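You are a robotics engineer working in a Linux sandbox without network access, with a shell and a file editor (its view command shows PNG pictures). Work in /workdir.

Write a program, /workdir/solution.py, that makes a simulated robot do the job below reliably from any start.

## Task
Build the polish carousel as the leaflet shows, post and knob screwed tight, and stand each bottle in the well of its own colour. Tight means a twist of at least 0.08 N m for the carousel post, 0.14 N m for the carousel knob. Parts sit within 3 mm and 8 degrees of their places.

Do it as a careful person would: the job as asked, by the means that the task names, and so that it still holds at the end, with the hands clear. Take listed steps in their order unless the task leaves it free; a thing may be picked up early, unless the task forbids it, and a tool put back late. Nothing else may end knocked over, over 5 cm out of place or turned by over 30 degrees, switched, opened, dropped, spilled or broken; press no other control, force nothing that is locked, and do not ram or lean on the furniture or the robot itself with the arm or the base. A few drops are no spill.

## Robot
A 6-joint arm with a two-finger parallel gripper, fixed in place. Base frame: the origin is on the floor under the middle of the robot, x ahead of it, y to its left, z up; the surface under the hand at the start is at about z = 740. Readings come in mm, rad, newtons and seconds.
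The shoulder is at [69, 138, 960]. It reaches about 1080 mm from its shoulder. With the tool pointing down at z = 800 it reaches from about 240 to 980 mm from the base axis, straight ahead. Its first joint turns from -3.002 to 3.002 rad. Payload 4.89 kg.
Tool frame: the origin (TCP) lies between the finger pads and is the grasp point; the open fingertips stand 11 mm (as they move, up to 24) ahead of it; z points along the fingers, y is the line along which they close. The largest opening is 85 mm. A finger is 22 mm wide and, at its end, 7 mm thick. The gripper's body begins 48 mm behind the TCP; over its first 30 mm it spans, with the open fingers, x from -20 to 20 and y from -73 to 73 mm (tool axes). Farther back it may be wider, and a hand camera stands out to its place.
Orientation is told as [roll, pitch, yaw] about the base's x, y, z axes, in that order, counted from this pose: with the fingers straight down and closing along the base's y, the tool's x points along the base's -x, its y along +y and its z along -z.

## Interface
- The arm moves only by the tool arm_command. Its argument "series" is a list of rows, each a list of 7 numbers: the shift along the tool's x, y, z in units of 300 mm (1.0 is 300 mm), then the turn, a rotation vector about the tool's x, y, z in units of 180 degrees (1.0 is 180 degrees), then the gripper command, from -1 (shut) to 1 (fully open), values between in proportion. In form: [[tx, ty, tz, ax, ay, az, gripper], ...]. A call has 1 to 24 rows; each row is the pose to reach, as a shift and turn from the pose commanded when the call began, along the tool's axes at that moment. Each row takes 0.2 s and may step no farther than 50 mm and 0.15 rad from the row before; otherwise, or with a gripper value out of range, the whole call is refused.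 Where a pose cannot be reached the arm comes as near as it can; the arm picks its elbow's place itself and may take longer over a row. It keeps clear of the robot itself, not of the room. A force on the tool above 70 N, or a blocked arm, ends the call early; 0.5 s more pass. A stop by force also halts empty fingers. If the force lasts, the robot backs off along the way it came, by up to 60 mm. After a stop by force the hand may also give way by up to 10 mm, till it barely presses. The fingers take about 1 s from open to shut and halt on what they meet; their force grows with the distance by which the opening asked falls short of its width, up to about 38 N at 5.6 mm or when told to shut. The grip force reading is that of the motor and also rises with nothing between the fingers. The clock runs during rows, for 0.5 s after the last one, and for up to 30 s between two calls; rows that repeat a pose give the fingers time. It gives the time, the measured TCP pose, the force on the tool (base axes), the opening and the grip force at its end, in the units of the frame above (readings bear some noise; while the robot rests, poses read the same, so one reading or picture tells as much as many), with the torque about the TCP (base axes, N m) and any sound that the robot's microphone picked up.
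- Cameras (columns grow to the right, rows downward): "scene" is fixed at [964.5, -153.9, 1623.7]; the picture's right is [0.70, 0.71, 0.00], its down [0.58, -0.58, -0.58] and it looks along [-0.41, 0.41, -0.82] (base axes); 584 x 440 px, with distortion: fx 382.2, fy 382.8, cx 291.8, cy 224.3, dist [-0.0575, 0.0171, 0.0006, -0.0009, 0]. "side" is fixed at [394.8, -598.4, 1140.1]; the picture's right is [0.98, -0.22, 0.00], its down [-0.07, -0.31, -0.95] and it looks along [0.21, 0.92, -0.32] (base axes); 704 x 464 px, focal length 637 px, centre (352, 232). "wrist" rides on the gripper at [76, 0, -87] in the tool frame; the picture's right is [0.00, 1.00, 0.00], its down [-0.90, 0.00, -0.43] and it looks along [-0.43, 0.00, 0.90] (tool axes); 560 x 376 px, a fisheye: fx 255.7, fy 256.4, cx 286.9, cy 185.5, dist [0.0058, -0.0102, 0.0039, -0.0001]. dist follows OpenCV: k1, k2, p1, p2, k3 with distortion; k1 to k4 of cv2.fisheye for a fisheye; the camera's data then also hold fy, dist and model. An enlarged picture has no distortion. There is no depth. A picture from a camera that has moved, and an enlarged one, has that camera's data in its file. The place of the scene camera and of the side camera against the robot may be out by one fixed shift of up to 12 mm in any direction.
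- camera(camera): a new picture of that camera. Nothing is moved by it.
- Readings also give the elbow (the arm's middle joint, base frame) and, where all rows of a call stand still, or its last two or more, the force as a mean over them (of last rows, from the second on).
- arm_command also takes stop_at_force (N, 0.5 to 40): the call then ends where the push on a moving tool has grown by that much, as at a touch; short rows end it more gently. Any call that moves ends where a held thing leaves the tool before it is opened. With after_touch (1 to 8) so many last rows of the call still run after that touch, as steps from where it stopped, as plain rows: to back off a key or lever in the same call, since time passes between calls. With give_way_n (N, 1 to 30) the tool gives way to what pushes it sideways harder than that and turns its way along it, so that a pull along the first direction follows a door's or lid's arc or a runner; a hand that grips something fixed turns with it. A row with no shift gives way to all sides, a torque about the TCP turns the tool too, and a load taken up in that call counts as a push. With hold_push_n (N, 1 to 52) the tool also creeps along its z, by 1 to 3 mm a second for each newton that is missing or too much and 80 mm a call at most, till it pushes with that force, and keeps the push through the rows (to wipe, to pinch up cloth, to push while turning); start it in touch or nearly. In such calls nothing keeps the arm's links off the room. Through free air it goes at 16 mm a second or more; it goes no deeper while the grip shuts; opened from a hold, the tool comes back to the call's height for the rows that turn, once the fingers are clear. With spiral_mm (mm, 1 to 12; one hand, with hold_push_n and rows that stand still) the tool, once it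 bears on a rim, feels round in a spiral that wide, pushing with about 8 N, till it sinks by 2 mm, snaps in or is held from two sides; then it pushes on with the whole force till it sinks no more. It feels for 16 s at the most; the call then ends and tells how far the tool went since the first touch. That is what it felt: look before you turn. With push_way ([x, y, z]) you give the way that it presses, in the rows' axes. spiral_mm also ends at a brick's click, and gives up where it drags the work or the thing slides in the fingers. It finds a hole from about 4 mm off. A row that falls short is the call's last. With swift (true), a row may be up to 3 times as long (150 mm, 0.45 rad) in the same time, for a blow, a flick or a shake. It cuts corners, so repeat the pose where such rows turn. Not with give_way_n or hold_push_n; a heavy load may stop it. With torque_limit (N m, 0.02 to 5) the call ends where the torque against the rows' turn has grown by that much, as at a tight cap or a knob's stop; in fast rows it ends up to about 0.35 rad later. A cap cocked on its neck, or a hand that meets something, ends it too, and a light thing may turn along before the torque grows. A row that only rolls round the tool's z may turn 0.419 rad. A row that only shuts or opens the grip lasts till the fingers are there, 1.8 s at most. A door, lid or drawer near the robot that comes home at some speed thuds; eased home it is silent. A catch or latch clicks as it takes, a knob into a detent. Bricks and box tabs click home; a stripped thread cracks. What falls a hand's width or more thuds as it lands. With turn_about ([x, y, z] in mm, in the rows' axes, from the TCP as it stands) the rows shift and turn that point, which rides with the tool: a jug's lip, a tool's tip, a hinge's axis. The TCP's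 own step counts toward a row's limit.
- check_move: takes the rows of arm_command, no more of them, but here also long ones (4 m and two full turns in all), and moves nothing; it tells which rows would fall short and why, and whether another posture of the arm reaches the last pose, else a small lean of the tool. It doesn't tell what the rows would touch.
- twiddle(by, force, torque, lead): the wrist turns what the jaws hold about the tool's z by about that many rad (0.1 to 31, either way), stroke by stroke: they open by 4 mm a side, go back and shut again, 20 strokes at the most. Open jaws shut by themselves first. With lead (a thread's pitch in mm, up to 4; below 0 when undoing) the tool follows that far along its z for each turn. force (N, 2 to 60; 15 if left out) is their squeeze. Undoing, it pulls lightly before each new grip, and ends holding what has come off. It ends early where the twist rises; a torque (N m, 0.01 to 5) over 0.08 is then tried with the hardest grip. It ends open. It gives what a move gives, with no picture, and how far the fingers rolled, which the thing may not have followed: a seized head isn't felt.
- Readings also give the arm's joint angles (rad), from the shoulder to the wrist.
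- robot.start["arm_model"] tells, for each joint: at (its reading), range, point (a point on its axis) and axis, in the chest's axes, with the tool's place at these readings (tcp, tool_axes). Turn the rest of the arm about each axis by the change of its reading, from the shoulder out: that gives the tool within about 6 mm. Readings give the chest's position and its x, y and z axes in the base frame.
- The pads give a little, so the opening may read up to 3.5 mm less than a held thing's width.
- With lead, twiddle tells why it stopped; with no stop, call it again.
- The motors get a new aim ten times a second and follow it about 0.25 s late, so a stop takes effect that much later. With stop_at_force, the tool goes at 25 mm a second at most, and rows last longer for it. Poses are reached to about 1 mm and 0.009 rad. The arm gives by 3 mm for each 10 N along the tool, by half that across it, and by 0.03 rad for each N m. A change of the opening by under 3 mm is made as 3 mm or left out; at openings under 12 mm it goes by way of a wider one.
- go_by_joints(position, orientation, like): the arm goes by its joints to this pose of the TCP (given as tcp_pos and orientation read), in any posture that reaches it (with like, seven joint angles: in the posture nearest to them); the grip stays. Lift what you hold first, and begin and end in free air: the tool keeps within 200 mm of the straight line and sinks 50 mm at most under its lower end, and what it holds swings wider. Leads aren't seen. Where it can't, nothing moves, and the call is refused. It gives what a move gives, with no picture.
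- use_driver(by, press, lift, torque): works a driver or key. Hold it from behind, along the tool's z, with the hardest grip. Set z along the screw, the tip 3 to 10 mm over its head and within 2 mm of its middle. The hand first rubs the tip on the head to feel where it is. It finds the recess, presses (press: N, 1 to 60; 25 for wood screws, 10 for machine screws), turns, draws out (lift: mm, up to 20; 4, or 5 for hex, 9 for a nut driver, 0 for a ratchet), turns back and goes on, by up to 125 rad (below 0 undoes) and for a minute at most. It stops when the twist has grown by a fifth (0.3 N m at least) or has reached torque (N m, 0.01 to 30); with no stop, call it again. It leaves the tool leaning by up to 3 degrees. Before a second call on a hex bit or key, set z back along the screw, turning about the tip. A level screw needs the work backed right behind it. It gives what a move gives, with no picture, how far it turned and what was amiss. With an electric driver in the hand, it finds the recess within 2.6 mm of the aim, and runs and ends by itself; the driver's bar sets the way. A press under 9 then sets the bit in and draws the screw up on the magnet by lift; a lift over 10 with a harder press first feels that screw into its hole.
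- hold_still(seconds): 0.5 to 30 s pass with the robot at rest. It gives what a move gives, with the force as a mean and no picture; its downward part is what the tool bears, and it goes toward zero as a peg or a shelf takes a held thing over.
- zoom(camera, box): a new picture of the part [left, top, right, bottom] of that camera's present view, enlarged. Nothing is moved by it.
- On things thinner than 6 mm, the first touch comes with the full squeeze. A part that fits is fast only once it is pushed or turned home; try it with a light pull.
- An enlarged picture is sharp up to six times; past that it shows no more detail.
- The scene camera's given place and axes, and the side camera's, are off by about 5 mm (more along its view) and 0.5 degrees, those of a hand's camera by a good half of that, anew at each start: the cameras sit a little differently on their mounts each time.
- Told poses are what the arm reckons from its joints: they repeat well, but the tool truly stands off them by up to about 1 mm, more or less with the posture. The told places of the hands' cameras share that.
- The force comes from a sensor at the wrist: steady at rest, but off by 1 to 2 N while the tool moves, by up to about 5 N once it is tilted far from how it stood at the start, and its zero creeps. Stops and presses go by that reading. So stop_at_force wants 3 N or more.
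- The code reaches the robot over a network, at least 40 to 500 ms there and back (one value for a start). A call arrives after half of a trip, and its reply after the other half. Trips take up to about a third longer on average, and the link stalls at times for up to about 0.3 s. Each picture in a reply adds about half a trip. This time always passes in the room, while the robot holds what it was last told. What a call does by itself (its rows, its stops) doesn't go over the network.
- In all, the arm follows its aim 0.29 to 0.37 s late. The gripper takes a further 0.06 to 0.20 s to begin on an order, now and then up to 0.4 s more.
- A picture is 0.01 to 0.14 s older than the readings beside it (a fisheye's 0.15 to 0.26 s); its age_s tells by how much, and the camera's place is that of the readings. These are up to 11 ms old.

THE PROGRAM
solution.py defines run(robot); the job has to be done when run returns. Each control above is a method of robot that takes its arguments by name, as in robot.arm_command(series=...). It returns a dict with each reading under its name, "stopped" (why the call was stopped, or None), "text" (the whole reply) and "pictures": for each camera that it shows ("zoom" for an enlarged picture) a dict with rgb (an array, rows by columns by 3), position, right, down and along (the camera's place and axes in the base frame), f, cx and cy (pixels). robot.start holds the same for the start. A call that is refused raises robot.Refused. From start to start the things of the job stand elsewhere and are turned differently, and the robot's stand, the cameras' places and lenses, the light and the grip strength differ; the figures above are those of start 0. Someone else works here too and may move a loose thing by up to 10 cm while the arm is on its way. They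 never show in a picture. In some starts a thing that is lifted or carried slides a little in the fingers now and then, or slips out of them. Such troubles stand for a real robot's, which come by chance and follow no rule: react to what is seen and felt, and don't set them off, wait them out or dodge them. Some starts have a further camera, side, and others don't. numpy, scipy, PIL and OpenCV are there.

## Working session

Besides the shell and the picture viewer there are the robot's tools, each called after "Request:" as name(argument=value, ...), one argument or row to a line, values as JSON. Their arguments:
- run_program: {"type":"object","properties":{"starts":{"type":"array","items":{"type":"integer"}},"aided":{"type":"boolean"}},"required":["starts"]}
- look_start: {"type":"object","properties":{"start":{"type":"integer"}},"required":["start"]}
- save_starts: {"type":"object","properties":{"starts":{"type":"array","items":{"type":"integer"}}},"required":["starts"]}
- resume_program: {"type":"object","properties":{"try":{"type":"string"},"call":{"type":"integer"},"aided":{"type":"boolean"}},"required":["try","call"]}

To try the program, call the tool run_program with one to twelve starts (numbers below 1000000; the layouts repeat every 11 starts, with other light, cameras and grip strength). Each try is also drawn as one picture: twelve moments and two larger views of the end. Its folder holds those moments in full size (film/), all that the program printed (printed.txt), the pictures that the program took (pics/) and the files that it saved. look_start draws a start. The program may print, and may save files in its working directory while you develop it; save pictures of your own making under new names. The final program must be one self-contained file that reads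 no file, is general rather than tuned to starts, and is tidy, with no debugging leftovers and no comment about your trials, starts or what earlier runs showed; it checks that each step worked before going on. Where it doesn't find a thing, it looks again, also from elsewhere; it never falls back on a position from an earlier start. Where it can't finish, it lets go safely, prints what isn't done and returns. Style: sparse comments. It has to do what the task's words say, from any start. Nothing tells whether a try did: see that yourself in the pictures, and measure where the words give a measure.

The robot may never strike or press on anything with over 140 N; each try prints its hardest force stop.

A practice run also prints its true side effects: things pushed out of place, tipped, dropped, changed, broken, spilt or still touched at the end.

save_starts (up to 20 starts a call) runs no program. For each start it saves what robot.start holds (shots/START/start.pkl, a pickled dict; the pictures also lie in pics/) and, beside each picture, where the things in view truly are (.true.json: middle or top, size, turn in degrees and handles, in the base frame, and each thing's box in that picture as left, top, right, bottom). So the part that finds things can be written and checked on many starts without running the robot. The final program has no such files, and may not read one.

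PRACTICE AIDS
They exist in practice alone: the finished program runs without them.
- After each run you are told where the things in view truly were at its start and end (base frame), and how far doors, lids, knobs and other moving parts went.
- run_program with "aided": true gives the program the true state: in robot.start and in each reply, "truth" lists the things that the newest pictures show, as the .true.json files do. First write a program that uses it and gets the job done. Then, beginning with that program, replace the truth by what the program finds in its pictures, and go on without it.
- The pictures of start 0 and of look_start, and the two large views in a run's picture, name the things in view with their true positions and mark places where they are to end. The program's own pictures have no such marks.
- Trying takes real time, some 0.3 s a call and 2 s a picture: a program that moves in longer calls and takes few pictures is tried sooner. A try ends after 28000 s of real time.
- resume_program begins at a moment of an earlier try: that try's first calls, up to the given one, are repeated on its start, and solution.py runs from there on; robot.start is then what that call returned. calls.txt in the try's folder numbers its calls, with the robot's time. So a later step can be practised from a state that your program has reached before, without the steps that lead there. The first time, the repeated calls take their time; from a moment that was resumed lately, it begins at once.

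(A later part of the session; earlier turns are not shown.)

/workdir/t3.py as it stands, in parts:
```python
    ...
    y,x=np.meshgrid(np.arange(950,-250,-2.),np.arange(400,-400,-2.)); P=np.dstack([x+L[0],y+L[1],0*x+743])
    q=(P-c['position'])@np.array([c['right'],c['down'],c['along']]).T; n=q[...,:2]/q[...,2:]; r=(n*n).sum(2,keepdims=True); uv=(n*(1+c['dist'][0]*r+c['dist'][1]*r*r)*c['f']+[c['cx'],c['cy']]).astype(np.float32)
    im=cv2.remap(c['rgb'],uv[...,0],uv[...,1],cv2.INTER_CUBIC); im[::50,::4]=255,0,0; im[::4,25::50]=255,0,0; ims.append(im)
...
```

```bash
mkdir -p /workdir/src; cd /workdir; cat > src/a_head.py <<'E'
"""Builds the polish carousel and stands each bottle in the well of its colour. Lengths in mm, angles in rad."""
import copy

import cv2
import numpy as np
from scipy.optimize import linear_sum_assignment
from scipy.spatial.transform import Rotation

UP = np.array([0.0, 0.0, 1.0])
TOOL_DOWN = np.diag([-1.0, 1.0, -1.0])
TABLE_Z = 740.0
MAT_THICKNESS = 6.0
DISC_THICKNESS = 4.0
BASE_SEAT = 22.0
POST_SHOULDER = 158.0
THREAD_LEAD = 1.25
WELL_RING = {'large tier': (8, 77.8), 'small tier': (5, 39.75)}


def well_centres(kind):
    count, radius = WELL_RING[kind]
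    return circle(count) * radius + DISC_THICKNESS * UP


def circle(count):
    angles = np.arange(count) * 2 * np.pi / count
    return np.c_[np.cos(angles), np.sin(angles), np.zeros(count)]


def tier_shape(kind, radius):
    wells = [(x, y, z, 16, 18, 18, 16.5, 'TtBb') for x, y, z in well_centres(kind)]
    return [(0, 0, 0, 4, radius, radius, 7.2, 'T'), (0, 0, 4, 30, 14, 14, 7.2, 'TtS')] + wells


# A shape is a list of upright frusta: x, y, foot z, top z, foot radius, top radius, bore radius, and the edges
# that show in a picture (T/B outer top/bottom rim, t/b inner rims, S the two sides).
SHAPES = {
    'base': [(0, 0, 0, 10, 69.5, 69.5, 0, 'TB'), (0, 0, 10, 19, 69.5, 24, 0, ''), (0, 0, 19, 22, 24, 20, 0, 'T'),
             (0, 0, 22, 31.2, 3.9, 3.9, 0, 'BS'), (0, 0, 31.2, 32, 3.9, 3, 0, 'T')],
    'post': [(0, 0, 0, 156, 7, 7, 0, 'BTS'), (0, 0, 156, 158, 7, 5.6, 0, 'T'),
             (0, 0, 158, 166.2, 3.9, 3.9, 0, 'BS'), (0, 0, 166.2, 167, 3.9, 3, 0, 'T')],
    'large tier': tier_shape('large tier', 97.5),
    'small tier': tier_shape('small tier', 59.5),
    'pink sleeve': [(0, 0, 0, 52, 12, 12, 7.2, 'TtBbS')],
    'black sleeve': [(0, 0, 0, 44, 12, 12, 7.2, 'TtBbS')],
    'knob': [(0, 0, 0, 16, 14.5, 14.5, 0, 'TBS'), (0, 0, 16, 22, 14.5, 11, 0, 'TS')],
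    'bottle': [(0, 0, 0, 29, 14.3, 14.5, 0, 'BS'), (0, 0, 29, 35.5, 14.5, 10, 0, ''),
               (0, 0, 35.5, 69, 8.9, 6.6, 0, 'TBS')],
}


class Trouble(Exception):
    """A step did not go as expected."""


def turn(vector):
    return Rotation.from_rotvec(vector).as_matrix()


def turn_of(matrix):
    return Rotation.from_matrix(matrix).as_rotvec()


def turn_onto(a, b):
    axis = np.cross(a, b)
    return turn(unit(axis) * np.arctan2(norm(axis), a @ b))


def norm(v):
    return np.linalg.norm(v, axis=-1)


def unit(v):
    return v / (norm(v)[..., None] + 1e-12)


def wrap(angle):
    return (angle + np.pi) % (2 * np.pi) - np.pi


def at_height(point, z):
    return np.array([point[0], point[1], z], float)


def tool_axes(yaw, lean=0.0):
    """Tool pointing down; a negative lean tips the wrist toward the camera's side."""
    return turn(yaw * UP) @ turn([0, lean, 0]) @ TOOL_DOWN


class Thing:
    """A part with the pose of the middle of its foot."""

    def __init__(self, kind, pos, axes=None):
        self.kind = self.name = kind
        self.pos = np.array(pos, float)
        self.axes = np.eye(3) if axes is None else axes
        self.shape = SHAPES[kind]
        self.height = max(s[3] for s in self.shape)
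        self.radius = self.shape[0][5]
        self.score = 0.0
        self.colour = None
        self.wells = None

    @property
    def axis(self):
        return self.axes[:, 2]

    @property
    def middle(self):
        return self.along(self.height / 2)

    @property
    def upright(self):
        return self.axis[2] > 0.9

    @property
    def yaw(self):
        return np.arctan2(self.axes[1, 0], self.axes[0, 0])

    def along(self, height):
        return self.pos + height * self.axis

    def to_world(self, points):
        return points @ self.axes.T + self.pos

    def posed(self, pos, axes=None):
        other = copy.copy(self)
        other.pos, other.axes = np.array(pos, float), self.axes if axes is None else axes
        return other

    def outline(self, eye, spacing):
        """Points and directions of the edges that can be seen from eye."""
        local = (eye - self.pos) @ self.axes
        points, ways = [], []
        for x, y, z0, z1, r0, r1, bore, edges in self.shape:
            for key, r, z in (('T', r1, z1), ('B', r0, z0), ('t', bore, z1), ('b', bore, z0)):
                if key in edges:
                    ring = circle(max(10, int(2 * np.pi * min(r, 50) / spacing)))
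                    points.append(ring * r + [x, y, z])
                    ways.append(ring[:, [1, 0, 2]] * [-1, 1, 0])
            e = local - [x, y, z0]
            cosine = (r0 + (r1 - r0) / (z1 - z0) * e[2]) / (np.hypot(e[0], e[1]) + 1e-9)
            if 'S' in edges and abs(cosine) < 1:
                count = int(np.clip((z1 - z0) * norm(unit(e)[:2]) / spacing, 2, 40 / spacing))
                share = (np.arange(count)[:, None] + 0.5) / count
                for side in (-1, 1):
                    angle = np.arctan2(e[1], e[0]) + side * np.arccos(cosine)
                    out = np.array([np.cos(angle), np.sin(angle), 0])
                    a, b = out * r0 + [x, y, z0], out * r1 + [x, y, z1]
                    points.append(a + (b - a) * share)
                    ways.append(np.tile(unit(b - a), (count, 1)))
        points, ways = self.to_world(np.vstack(points)), np.vstack(ways) @ self.axes.T
        seen = ~self.hides(points, eye)
        return points[seen], ways[seen]

    def hides(self, points, eye, grow=-0.15):
        p = (points - self.pos) @ self.axes
        d = unit((eye - points) @ self.axes)
        dz = np.where(abs(d[:, 2]) < 1e-6, 1e-6, d[:, 2])
        a = (d[:, :2] ** 2).sum(1)
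        hidden = np.zeros(len(p), bool)
        for x, y, z0, z1, r0, r1, bore, _ in self.shape:
            t0, t1 = (z0 - p[:, 2]) / dz, (z1 - p[:, 2]) / dz
            near, far = np.maximum(np.minimum(t0, t1), 0), np.maximum(t0, t1)
            q = p[:, :2] - [x, y]
            slope = (r1 - r0) / (z1 - z0)
            r, dr = r0 + grow + slope * (p[:, 2] - z0), slope * dz
            b = (q * d[:, :2]).sum(1)
            t = np.stack([near, far, np.clip((r * dr - b) / (a - dr * dr + 1e-12), near, far)])
            off = a * t * t + 2 * b * t + (q * q).sum(1)
            outside_bore = off.max(0) > (bore - grow) ** 2 if bore else True
            hidden |= (far > near) & (off < (r + dr * t) ** 2).any(0) & outside_bore
        return hidden

    def columns(self):
        """Upright cylinders (x, y, radius, top) that cover the thing and all beneath it."""
        if abs(self.axis[2]) > 0.97:
            return [(*self.to_world(np.array([x, y, z1]))[:2], max(r0, r1),
                     max(self.along(z0)[2], self.along(z1)[2])) for x, y, z0, z1, r0, r1, _, _ in self.shape]
        spots = [self.along(h) for h in np.linspace(4, self.height - 4, 2 + int(self.height / 10))]
        return [(x, y, self.radius + 1, z + self.radius * norm(self.axis[:2])) for x, y, z in spots]
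E
cat > src/b_vision.py <<'E'


class View:
    """An enlarged (hence undistorted) picture of the wrist camera."""

    def __init__(self, picture, mount, hand_boxes):
        self.rgb = picture['rgb']
        self.told_eye = np.array(picture['position'], float)
        self.told_axes = turn(turn_of(np.array([picture['right'], picture['down'], picture['along']], float).T))
        self.f, self.centre = picture['f'], np.array([picture['cx'], picture['cy']])
        self.set_mount(mount)
        self.tones = np.sqrt(self.rgb.astype(np.float32) + 8) * 20
        self.smooth = cv2.GaussianBlur(self.tones, (0, 0), 0.9)
        self.fields = {}
        self.light = np.ones(3)
        self.clear = np.zeros(self.rgb.shape[:2], np.uint8)
        self.clear[3:-3, 3:-3] = 1
        for corners in hand_boxes:
            cv2.fillConvexPoly(self.clear, cv2.convexHull(self.project(corners).astype(np.int32)), 0)

    def set_mount(self, mount):
        self.eye = self.told_eye + self.told_axes @ mount[:3]
        self.axes = self.told_axes @ turn(mount[3:])

    def project(self, points):
        q = (points - self.eye) @ self.axes
        return np.clip(q[..., :2] / np.maximum(q[..., 2:], 1.0) * self.f + self.centre, -9000, 9000)

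    def pixel_size(self, point):
        return max((point - self.eye) @ self.axes[:, 2], 20.0) / self.f

    def shows(self, pixels):
        return sample(self.clear, pixels, cv2.INTER_NEAREST) > 0

    def edge_field(self, blur):
        """Doubled-angle direction of the colour edges, of length near 1 wherever there is a distinct edge."""
        level = max(0, int(round(2 * np.log2(blur))))
        if level not in self.fields:
            blur = 2 ** (level / 2)
            image = cv2.GaussianBlur(self.tones, (0, 0), blur)
            gx, gy = (cv2.Sobel(image, cv2.CV_32F, *order, scale=blur / 8) for order in ((1, 0), (0, 1)))
            xx, xy, yy = (gx * gx).sum(2), (gx * gy).sum(2), (gy * gy).sum(2)
            self.fields[level] = np.dstack([xx - yy, 2 * xy]) / (xx + yy + 16)[..., None]
        return self.fields[level]

    def edges_of(self, thing, spacing, others=()):
        points, ways = thing.outline(self.eye, spacing)
        pixels = self.project(points)
        normals = unit(self.project(points + 0.1 * ways) - pixels)[:, ::-1] * [-1, 1]
        seen = self.shows(pixels)
        for other in others:
            seen &= ~other.hides(points, self.eye)
        return points, pixels, normals, seen

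    def nearest_edges(self, pixels, normals, reach):
        """Offset along each normal to the likeliest edge, and that edge's strength."""
        steps = np.arange(-np.ceil(reach) - 1, np.ceil(reach) + 1.1, 0.5)
        profile = sample(self.smooth, pixels[:, None] + normals[:, None] * steps[:, None], cv2.INTER_CUBIC)
        slope = norm(profile[:, 2:] - profile[:, :-2])
        before, here, after, steps = slope[:, :-2], slope[:, 1:-1], slope[:, 2:], steps[2:-2]
        merit = np.sqrt(here) * ((here >= before) & (here >= after)) * np.exp(-0.7 * (steps / reach) ** 2)
        best = np.arange(len(merit)), merit.argmax(1)
        shift = 0.5 * (before[best] - after[best]) / (before[best] - 2 * here[best] + after[best] - 1e-6)
        return steps[best[1]] + 0.5 * np.clip(shift, -1, 1), here[best] * (merit[best] > 0)


def sample(image, pixels, mode=cv2.INTER_LINEAR):
    grid = pixels.astype(np.float32).reshape(len(pixels), -1, 2)
    return cv2.remap(image, grid, None, mode).reshape(pixels.shape[:-1] + image.shape[2:])


def grid_around(half, step):
    line = np.arange(-(half // step), half // step + 1) * step
    x, y = np.meshgrid(line, line, indexing='ij')
    return np.dstack([x, y, 0 * x]).astype(float)


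def match(views, thing, shifts, blur, others=()):
    """How well the pictures' edges follow the thing's outline (1 at best), for each shift of the thing."""
    total, weight = np.zeros(len(shifts)), np.zeros(len(shifts))
    for view in views:
        size = view.pixel_size(thing.middle)
        if abs(view.project(thing.middle) - len(view.rgb) / 2).max() > len(view.rgb) / 2 + thing.radius / size:
            continue
        points, _, normals, seen = view.edges_of(thing, max(2.0, 2.5 * blur, thing.radius / 20), others)
        if others:
            points, normals = points[seen], normals[seen]
        if len(points) < 8:
            continue
        pixels = view.project(points + shifts[:, None])
        doubled = np.c_[normals[:, 0] ** 2 - normals[:, 1] ** 2, 2 * normals[:, 0] * normals[:, 1]]
        shown = view.shows(pixels)
        total += ((sample(view.edge_field(blur / size), pixels) * doubled).sum(2) * shown).mean(1)
        weight += shown.mean(1)
    return total / np.maximum(weight, 0.6)


def search(views, thing, half, step, postures=None, others=()):
    """The best matching copy of the thing within half of its place."""
    shifts = grid_around(half, step).reshape(-1, 3)
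    found = []
    for posture in postures or [thing]:
        scores = match(views, posture, shifts, 0.65 * step, others)
        found.append(posture.posed(posture.pos + shifts[scores.argmax()]))
        found[-1].score = scores.max()
    return max(found, key=lambda t: t.score)


def edge_equations(view, thing, pivot, reach, others):
    """Rows for a shift and turn of the thing and of the camera on its mount, the gaps to close, their weights."""
    size = view.pixel_size(thing.middle)
    points, pixels, normals, seen = view.edges_of(thing, max(1.0, 3 * size), others)
    if seen.sum() < 8:
        return np.zeros((0, 12)), np.zeros(0), np.zeros(0)
    points, pixels, normals = points[seen], pixels[seen], normals[seen]
    gaps, strength = view.nearest_edges(pixels, normals, max(reach / size, 1.5))
    q = (points - view.eye) @ view.axes
    across = np.c_[normals, -(normals * q[:, :2]).sum(1) / q[:, 2]]
    world = across @ view.axes.T
    rows = np.c_[world, np.cross(points - pivot, world), -across, -np.cross(q, across)]
    return rows, gaps * q[:, 2] / view.f, np.clip(strength / 8, 0, 1) ** 2


def refine(views, thing, slack, reaches=(2.0, 1.2, 0.7, 0.4), frame=None, pivot=None, others=(), mount=None):
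    """Fits the thing's pose to the edges. slack: how far it may shift along and turn about the frame's axes.

    With mount given, that error of the camera's mounting is fitted too, in place."""
    frame = np.eye(3) if frame is None else frame
    pivot = thing.middle if pivot is None else pivot
    scale = np.r_[slack, np.repeat([3.0, 0.005], 3) * (mount is not None)]
    start, state = thing, np.zeros(12)
    for reach in reaches:
        parts = [edge_equations(view, thing, pivot, reach, others) for view in views]
        rows, gaps, trust = (np.concatenate(column) for column in zip(*parts))
        rows = np.c_[rows[:, :3] @ frame, rows[:, 3:6] @ frame, rows[:, 6:]] * scale
        step = np.zeros(12)
        for _ in range(6):
            weights = 2 * trust / (1 + ((gaps - rows @ step) / (0.3 * reach)) ** 2)
            step = np.linalg.solve((rows.T * weights) @ rows + np.eye(12), rows.T @ (weights * gaps) - state)
        state += step
        shift, spin = frame @ (state * scale)[:3], turn(frame @ (state * scale)[3:6])
        thing = start.posed(pivot + shift + spin @ (start.pos - pivot), spin @ start.axes)
        if mount is not None:
            mount += (step * scale)[6:]
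            for view in views:
                view.set_mount(mount)
    thing.score = match(views, thing, np.zeros((1, 3)), 0.5, others)[0]
    return thing
E
cat > src/c_arm.py <<'E'


def hand_boxes(opening):
    """The hand as boxes (low corner, high corner) in the tool frame; the first eight are the fingers."""
    half = opening / 2
    tip = 24 - 13 * (opening / 85) ** 2.5
    finger = [((-11, half, tip - 10), (11, half + 8, tip)), ((-11, half, tip - 38), (11, half + 14, tip - 10)),
              ((-15, half, tip - 58), (15, half + 28, tip - 38)),
              ((-20, half, tip - 78), (20, min(half + 42, 73), tip - 58))]
    mirrored = [((a[0], -b[1], a[2]), (b[0], -a[1], b[2])) for a, b in finger]
    body = [((-20, -40, -70), (20, 40, -48)), ((-20, -72, -100), (20, 72, -58)), ((-38, -38, -190), (38, 38, -90)),
            ((-56, -20, -125), (-34, 20, -80)), ((62, -14, -118), (92, 14, -82)), ((38, -6, -128), (98, 6, -102))]
    return np.array(finger + mirrored + body, float)


def box_points(box, spacing):
    lines = [np.linspace(a, b, 2 + int((b - a) / spacing)) for a, b in box.T]
    points = np.stack(np.meshgrid(*lines), -1).reshape(-1, 3)
    return points[((points == box[0]) | (points == box[1])).any(1)]


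class Arm:
    """Moves in the base frame. Rows count from the commanded pose, which is not told, so it is tracked here."""

    def __init__(self, robot):
        self.robot = robot
        self.read(robot.start)
        self.aim, self.aim_axes, self.samples = self.tcp, self.axes, 3
        self.opening = min(self.width, 85.0)
        self.mount = np.zeros(6)
        self.lens = robot.start['pictures']['wrist']
        self.eye = self.axes.T @ (self.lens['position'] - self.tcp)
        self.eye_axes = self.axes.T @ np.array([self.lens[key] for key in ('right', 'down', 'along')]).T
        model = robot.start['arm_model']
        joints = np.array(model['point']) + robot.start['chest position']
        side = np.array(model['axis'][1])
        flat = joints - np.outer((joints - joints[0]) @ side, side)
        forward, wrist_axis = np.array(model['tool_axes'][2]), np.array(model['axis'][5])
        to_tcp = np.array(model['tcp']) + robot.start['chest position'] - joints[5]
        self.shoulder = joints[0]
        self.offsets = (joints - joints[0]) @ side
        self.upper, self.fore = norm(flat[3] - flat[1]), norm(flat[4] - flat[3])
        self.wrist, self.hand = -to_tcp @ wrist_axis, to_tcp @ forward

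    def read(self, reply):
        self.reply = reply
        self.tcp = np.array(reply['tcp_pos'], float)
        self.axes = Rotation.from_euler('xyz', reply['orientation']).as_matrix() @ TOOL_DOWN
        self.width = reply['gripper_width']

    def posture(self, tcp, axes):
        """Spare reach, last joint's angle and spheres (x, y, z, r) round the links, for a pose of the tool."""
        hand = tcp - self.hand * axes[:, 2]
        out = hand - self.shoulder
        swing = np.arctan2(out[1], out[0]) - np.arcsin(min(1.0, self.offsets[5] / norm(out[:2])))
        side = np.array([-np.sin(swing), np.cos(swing), 0])
        back = unit(np.cross(side, axes[:, 2]))
        wrist = hand + self.wrist * back
        span = wrist - self.offsets[5] * side - self.shoulder
        length = norm(span)
        ahead = (length ** 2 + self.upper ** 2 - self.fore ** 2) / (2 * length)
        rise = np.sqrt(max(self.upper ** 2 - ahead ** 2, 0))
        elbow = self.shoulder + (ahead * span + rise * np.cross(span, side)) / length
        spheres = np.r_[np.c_[np.linspace(hand, wrist, 3), [62] * 3],
                        np.c_[np.linspace(wrist, self.shoulder + span, 3), [62] * 3],
                        np.c_[np.linspace(self.shoulder + span, elbow, 9), [50] * 9]]
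        spare = min(self.upper + self.fore - length, length - 130, norm(out[:2]) - self.offsets[5] - 60)
        return spare, np.arctan2(np.cross(back, axes[:, 0]) @ axes[:, 2], back @ axes[:, 0]), spheres

    def reaches(self, tcp, axes):
        spare, roll, _ = self.posture(tcp, axes)
        return spare > 6 and abs(roll) < 2.85

    def heading(self, tcp, axes):
        """The tool's yaw, counted so that the last joint never passes its end between two headings."""
        out = tcp - self.shoulder
        middle = np.arctan2(out[1], out[0]) - self.posture(tcp, axes)[1]
        return middle + wrap(np.arctan2(-axes[0, 1], axes[1, 1]) - middle)

    def line(self, start, end, step=45.0):
        (p0, a0), (p1, a1) = start, end
        spin = self.heading(p1, a1) - self.heading(p0, a0)
        rest = turn_of(a0.T @ turn(-spin * UP) @ a1)
        count = int(max(norm(p1 - p0) / step, (abs(spin) + norm(rest)) / 0.14)) + 1
        return [(p0 + t * (p1 - p0), turn(t * spin * UP) @ a0 @ turn(t * rest))
                for t in np.arange(1, count + 1) / count]

    def follow(self, poses, touch=None):
        """Goes through the poses; True if it stopped at a touch."""
        options = {'stop_at_force': touch} if touch else {}
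        for first in range(0, len(poses), 24):
            part = poses[first:first + 24]
            rows = [np.r_[self.aim_axes.T @ (p - self.aim) / 300, turn_of(self.aim_axes.T @ a) / np.pi,
                          self.opening / 42.5 - 1].tolist() for p, a in part]
            self.read(self.robot.arm_command(series=rows, **options))
            origin, (self.aim, self.aim_axes) = self.aim, part[-1]
            stopped = self.reply['stopped']
            if touch and stopped and 'as much as was asked' in stopped:
                way = unit(self.aim - origin)
                self.aim = origin + way * (way @ (self.tcp - origin))
                return True
            if stopped or norm(self.tcp - self.aim) > 8 or norm(turn_of(self.axes @ self.aim_axes.T)) > 0.04:
                self.rest()
                raise Trouble(stopped or 'the arm fell short of its pose')
        return False

    def rest(self):
        self.read(self.robot.hold_still(seconds=0.5))
        self.aim, self.aim_axes, self.samples = self.tcp, self.axes, 1

    def travel(self, *waypoints, step=45.0, settle=2):
        poses = [(self.aim, self.aim_axes)]
        for waypoint in waypoints:
            poses += self.line(poses[-1], waypoint, step)
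        turned = norm(turn_of(poses[0][1].T @ poses[-1][1])) > 0.02
        self.follow(poses[1:] + poses[-1:] * settle)
        if settle:
            self.aim = (self.aim + self.tcp) / 2
        if settle and turned:
            self.samples = min(self.samples + 1, 8)
            self.aim_axes = turn(turn_of(self.axes @ self.aim_axes.T) / self.samples) @ self.aim_axes

    def shift(self, by, step=20.0, touch=None, settle=0):
        poses = self.line((self.aim, self.aim_axes), (self.aim + by, self.aim_axes), step)
        return self.follow(poses + poses[-1:] * settle, touch)

    def grip(self, opening):
        self.opening = opening
        self.follow([(self.aim, self.aim_axes)] * 2)

    def look(self, point, radius):
        """An enlarged picture that covers a ball round the point."""
        q = (self.axes.T @ (point - self.tcp) - self.eye) @ self.eye_axes
        spread = np.arcsin(min(radius / norm(q), 0.66))
        limits = np.tan(np.clip(np.arctan2(q[:2], q[2]) + [[-spread], [spread]], -1.05, 1.05))
        middle, half = limits.mean(0), np.ptp(limits, axis=0).max() / 2
        ends = middle + [[-half, 0], [half, 0]]
        ends = unit(ends) * np.arctan(norm(ends))[:, None] * self.lens['f'] + [self.lens['cx'], self.lens['cy']]
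        rows, columns = self.lens['rgb'].shape[:2]
        left, right = np.clip(ends[:, 0], [0, 20], [columns - 20, columns])
        row = np.clip(ends[:, 1].mean(), 10, rows - 10)
        reply = self.robot.zoom(camera='wrist', box=[int(left), int(row - 10), int(right), int(row + 10)])
        boxes = hand_boxes(self.width)[:10] + [[-1.0], [1.0]]
        return View(reply['pictures']['zoom'], self.mount,
                    [box_points(box, 999) @ self.axes.T + self.tcp for box in boxes])
E
cat > src/x_collect.py <<'E'


def run(robot):
    import pickle
    arm = Arm(robot); out = {}
    def view_from(point, dist, radius, yaw=0.0, lean=0.0, off=0.0):
        axes = tool_axes(yaw, lean)
        tcp = point - dist * axes @ [-np.sin(off), 0, np.cos(off)] - axes @ arm.eye
        while not arm.reaches(tcp, axes):
            tcp = tcp + 10 * unit(at_height(arm.shoulder + 550 * unit(at_height(tcp - arm.shoulder, 0)) - tcp, 0))
        arm.travel((tcp, axes))
        return arm.look(point, radius)
    def pack(v): return dict(rgb=v.rgb, position=v.told_eye, right=v.told_axes[:,0], down=v.told_axes[:,1], along=v.told_axes[:,2], f=v.f, cx=v.centre[0], cy=v.centre[1], clear=v.clear)
    def mat(v):
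        G = grid_around(800, 4) + at_height(v.eye, 746); px = v.project(G); c = np.log(sample(v.rgb, px).astype(float) + 5); ok = v.shows(px)
        bright = ok & (c.sum(2) > np.percentile(c.sum(2)[ok], 70)); c -= np.median(c[bright], 0)
        m = (ok & (c[..., 2] - c[..., 0] > .25) & (c[..., 1] > c[..., 0])).astype(np.uint8)
        m = cv2.morphologyEx(m, cv2.MORPH_OPEN, np.ones((9, 9)))
        n, lab, st, _ = cv2.connectedComponentsWithStats(m); k = 1 + st[1:, 4].argmax()
        r = cv2.minAreaRect(G[lab == k][:, :2].astype(np.float32)); return r
    v = arm.look(arm.tcp + arm.axes @ (arm.eye + 300 * arm.eye_axes[:, 2]), 300); r0 = mat(v); out['first'] = pack(v)
    v = view_from(at_height(r0[0], 746), 560, 900); r = mat(v); out['over'] = pack(v)
    M = at_height(r[0], 746)
    t = search([v], Thing('large tier', M), 380, 5, [Thing('large tier', M, turn(a * UP)) for a in np.arange(0, .78, .08)])
    t = refine([v], t, [5, 5, 0, 0, 0, .1], (6, 4, 2))
    V = [view_from(t.middle, d, 105, y, l, .25) for y, l, d in ((-1.4, 0, 360), (0, -.45, 400), (1.6, .35, 380))]
    t2 = refine(V, t, [5, 5, 3, 0, 0, .1], (6, 5, 4, 3, 2, 1.2, .7, .5, .5), mount=arm.mount)
    print(np.round(r0[0]), np.round(r[0]), np.round(r[1]), round(r[2], 1), t.pos.round(1), round(t.score, 2), t2.pos.round(1), round(t2.score, 2), (arm.mount * [1, 1, 1, 1000, 1000, 1000]).round(1))
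    out['cal'] = [pack(v) for v in V]; out['mount'] = arm.mount; out['mat'] = r; out['tier'] = t2.pos; out['survey'] = []
    for i, y in enumerate(np.linspace(-400, 400, 9)):
        out['survey'].append(pack(view_from(M + [-120 if i % 2 else 60, y, 0], 370, 230)))
    pickle.dump(out, open('data.pkl', 'wb'))
E
cat src/a_head.py src/b_vision.py src/c_arm.py src/x_collect.py > solution.py; python3 -c "
import solution as s,pickle,numpy as np
class R: start=pickle.load(open('shots/0/start.pkl','rb'))
a=s.Arm(R); print(a.upper,a.fore,a.wrist,a.hand,a.offsets,a.eye); print(a.posture(a.tcp,a.axes)[:2],a.posture(a.tcp,a.axes)[2][-1]); print(a.posture(np.array([600,600,1000.]),a.axes))"
```

```text
424.9965056473731 392.02879606650924 100.03425000000004 242.03612 [  0.      137.99673 137.99673   6.98834   7.04361 134.01136 134.12829] [ 76.3   0.2 -86.1]
(np.float64(257.81554666628244), np.float64(-0.06454141178387682)) [ 104.20986286   -2.85733557 1382.58114871   50.        ]
(np.float64(66.03200305500036), np.float64(0.6711925670306992), array([[ 600.        ,  600.        , 1242.03612   ,   62.        ],
       [ 560.83256268,  568.89333436, 1242.03612   ,   62.        ],
       [ 521.66512537,  537.78666872, 1242.03612   ,   62.        ],
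       [ 521.66512537,  537.78666872, 1242.03612   ,   62.        ],
       [ 563.33731831,  485.31582456, 1242.03612   ,   62.        ],
       [ 605.00951126,  432.8449804 , 1242.03612   ,   62.        ],
       [ 605.00951126,  432.8449804 , 1242.03612   ,   50.        ],
       [ 566.66246842,  402.38986967, 1243.86458944,   50.        ],
       [ 528.31542557,  371.93475895, 1245.69305889,   50.        ],
       [ 489.96838272,  341.47964823, 1247.52152833,   50.        ],
       [ 451.62133987,  311.02453751, 1249.34999777,   50.        ],
       [ 413.27429702,  280.56942679, 1251.17846721,   50.        ],
       [ 374.92725417,  250.11431607, 1253.00693666,   50.        ],
       [ 336.58021133,  219.65920534, 1254.8354061 ,   50.        ],
       [ 298.23316848,  189.20409462, 1256.66387554,   50.        ]]))
```

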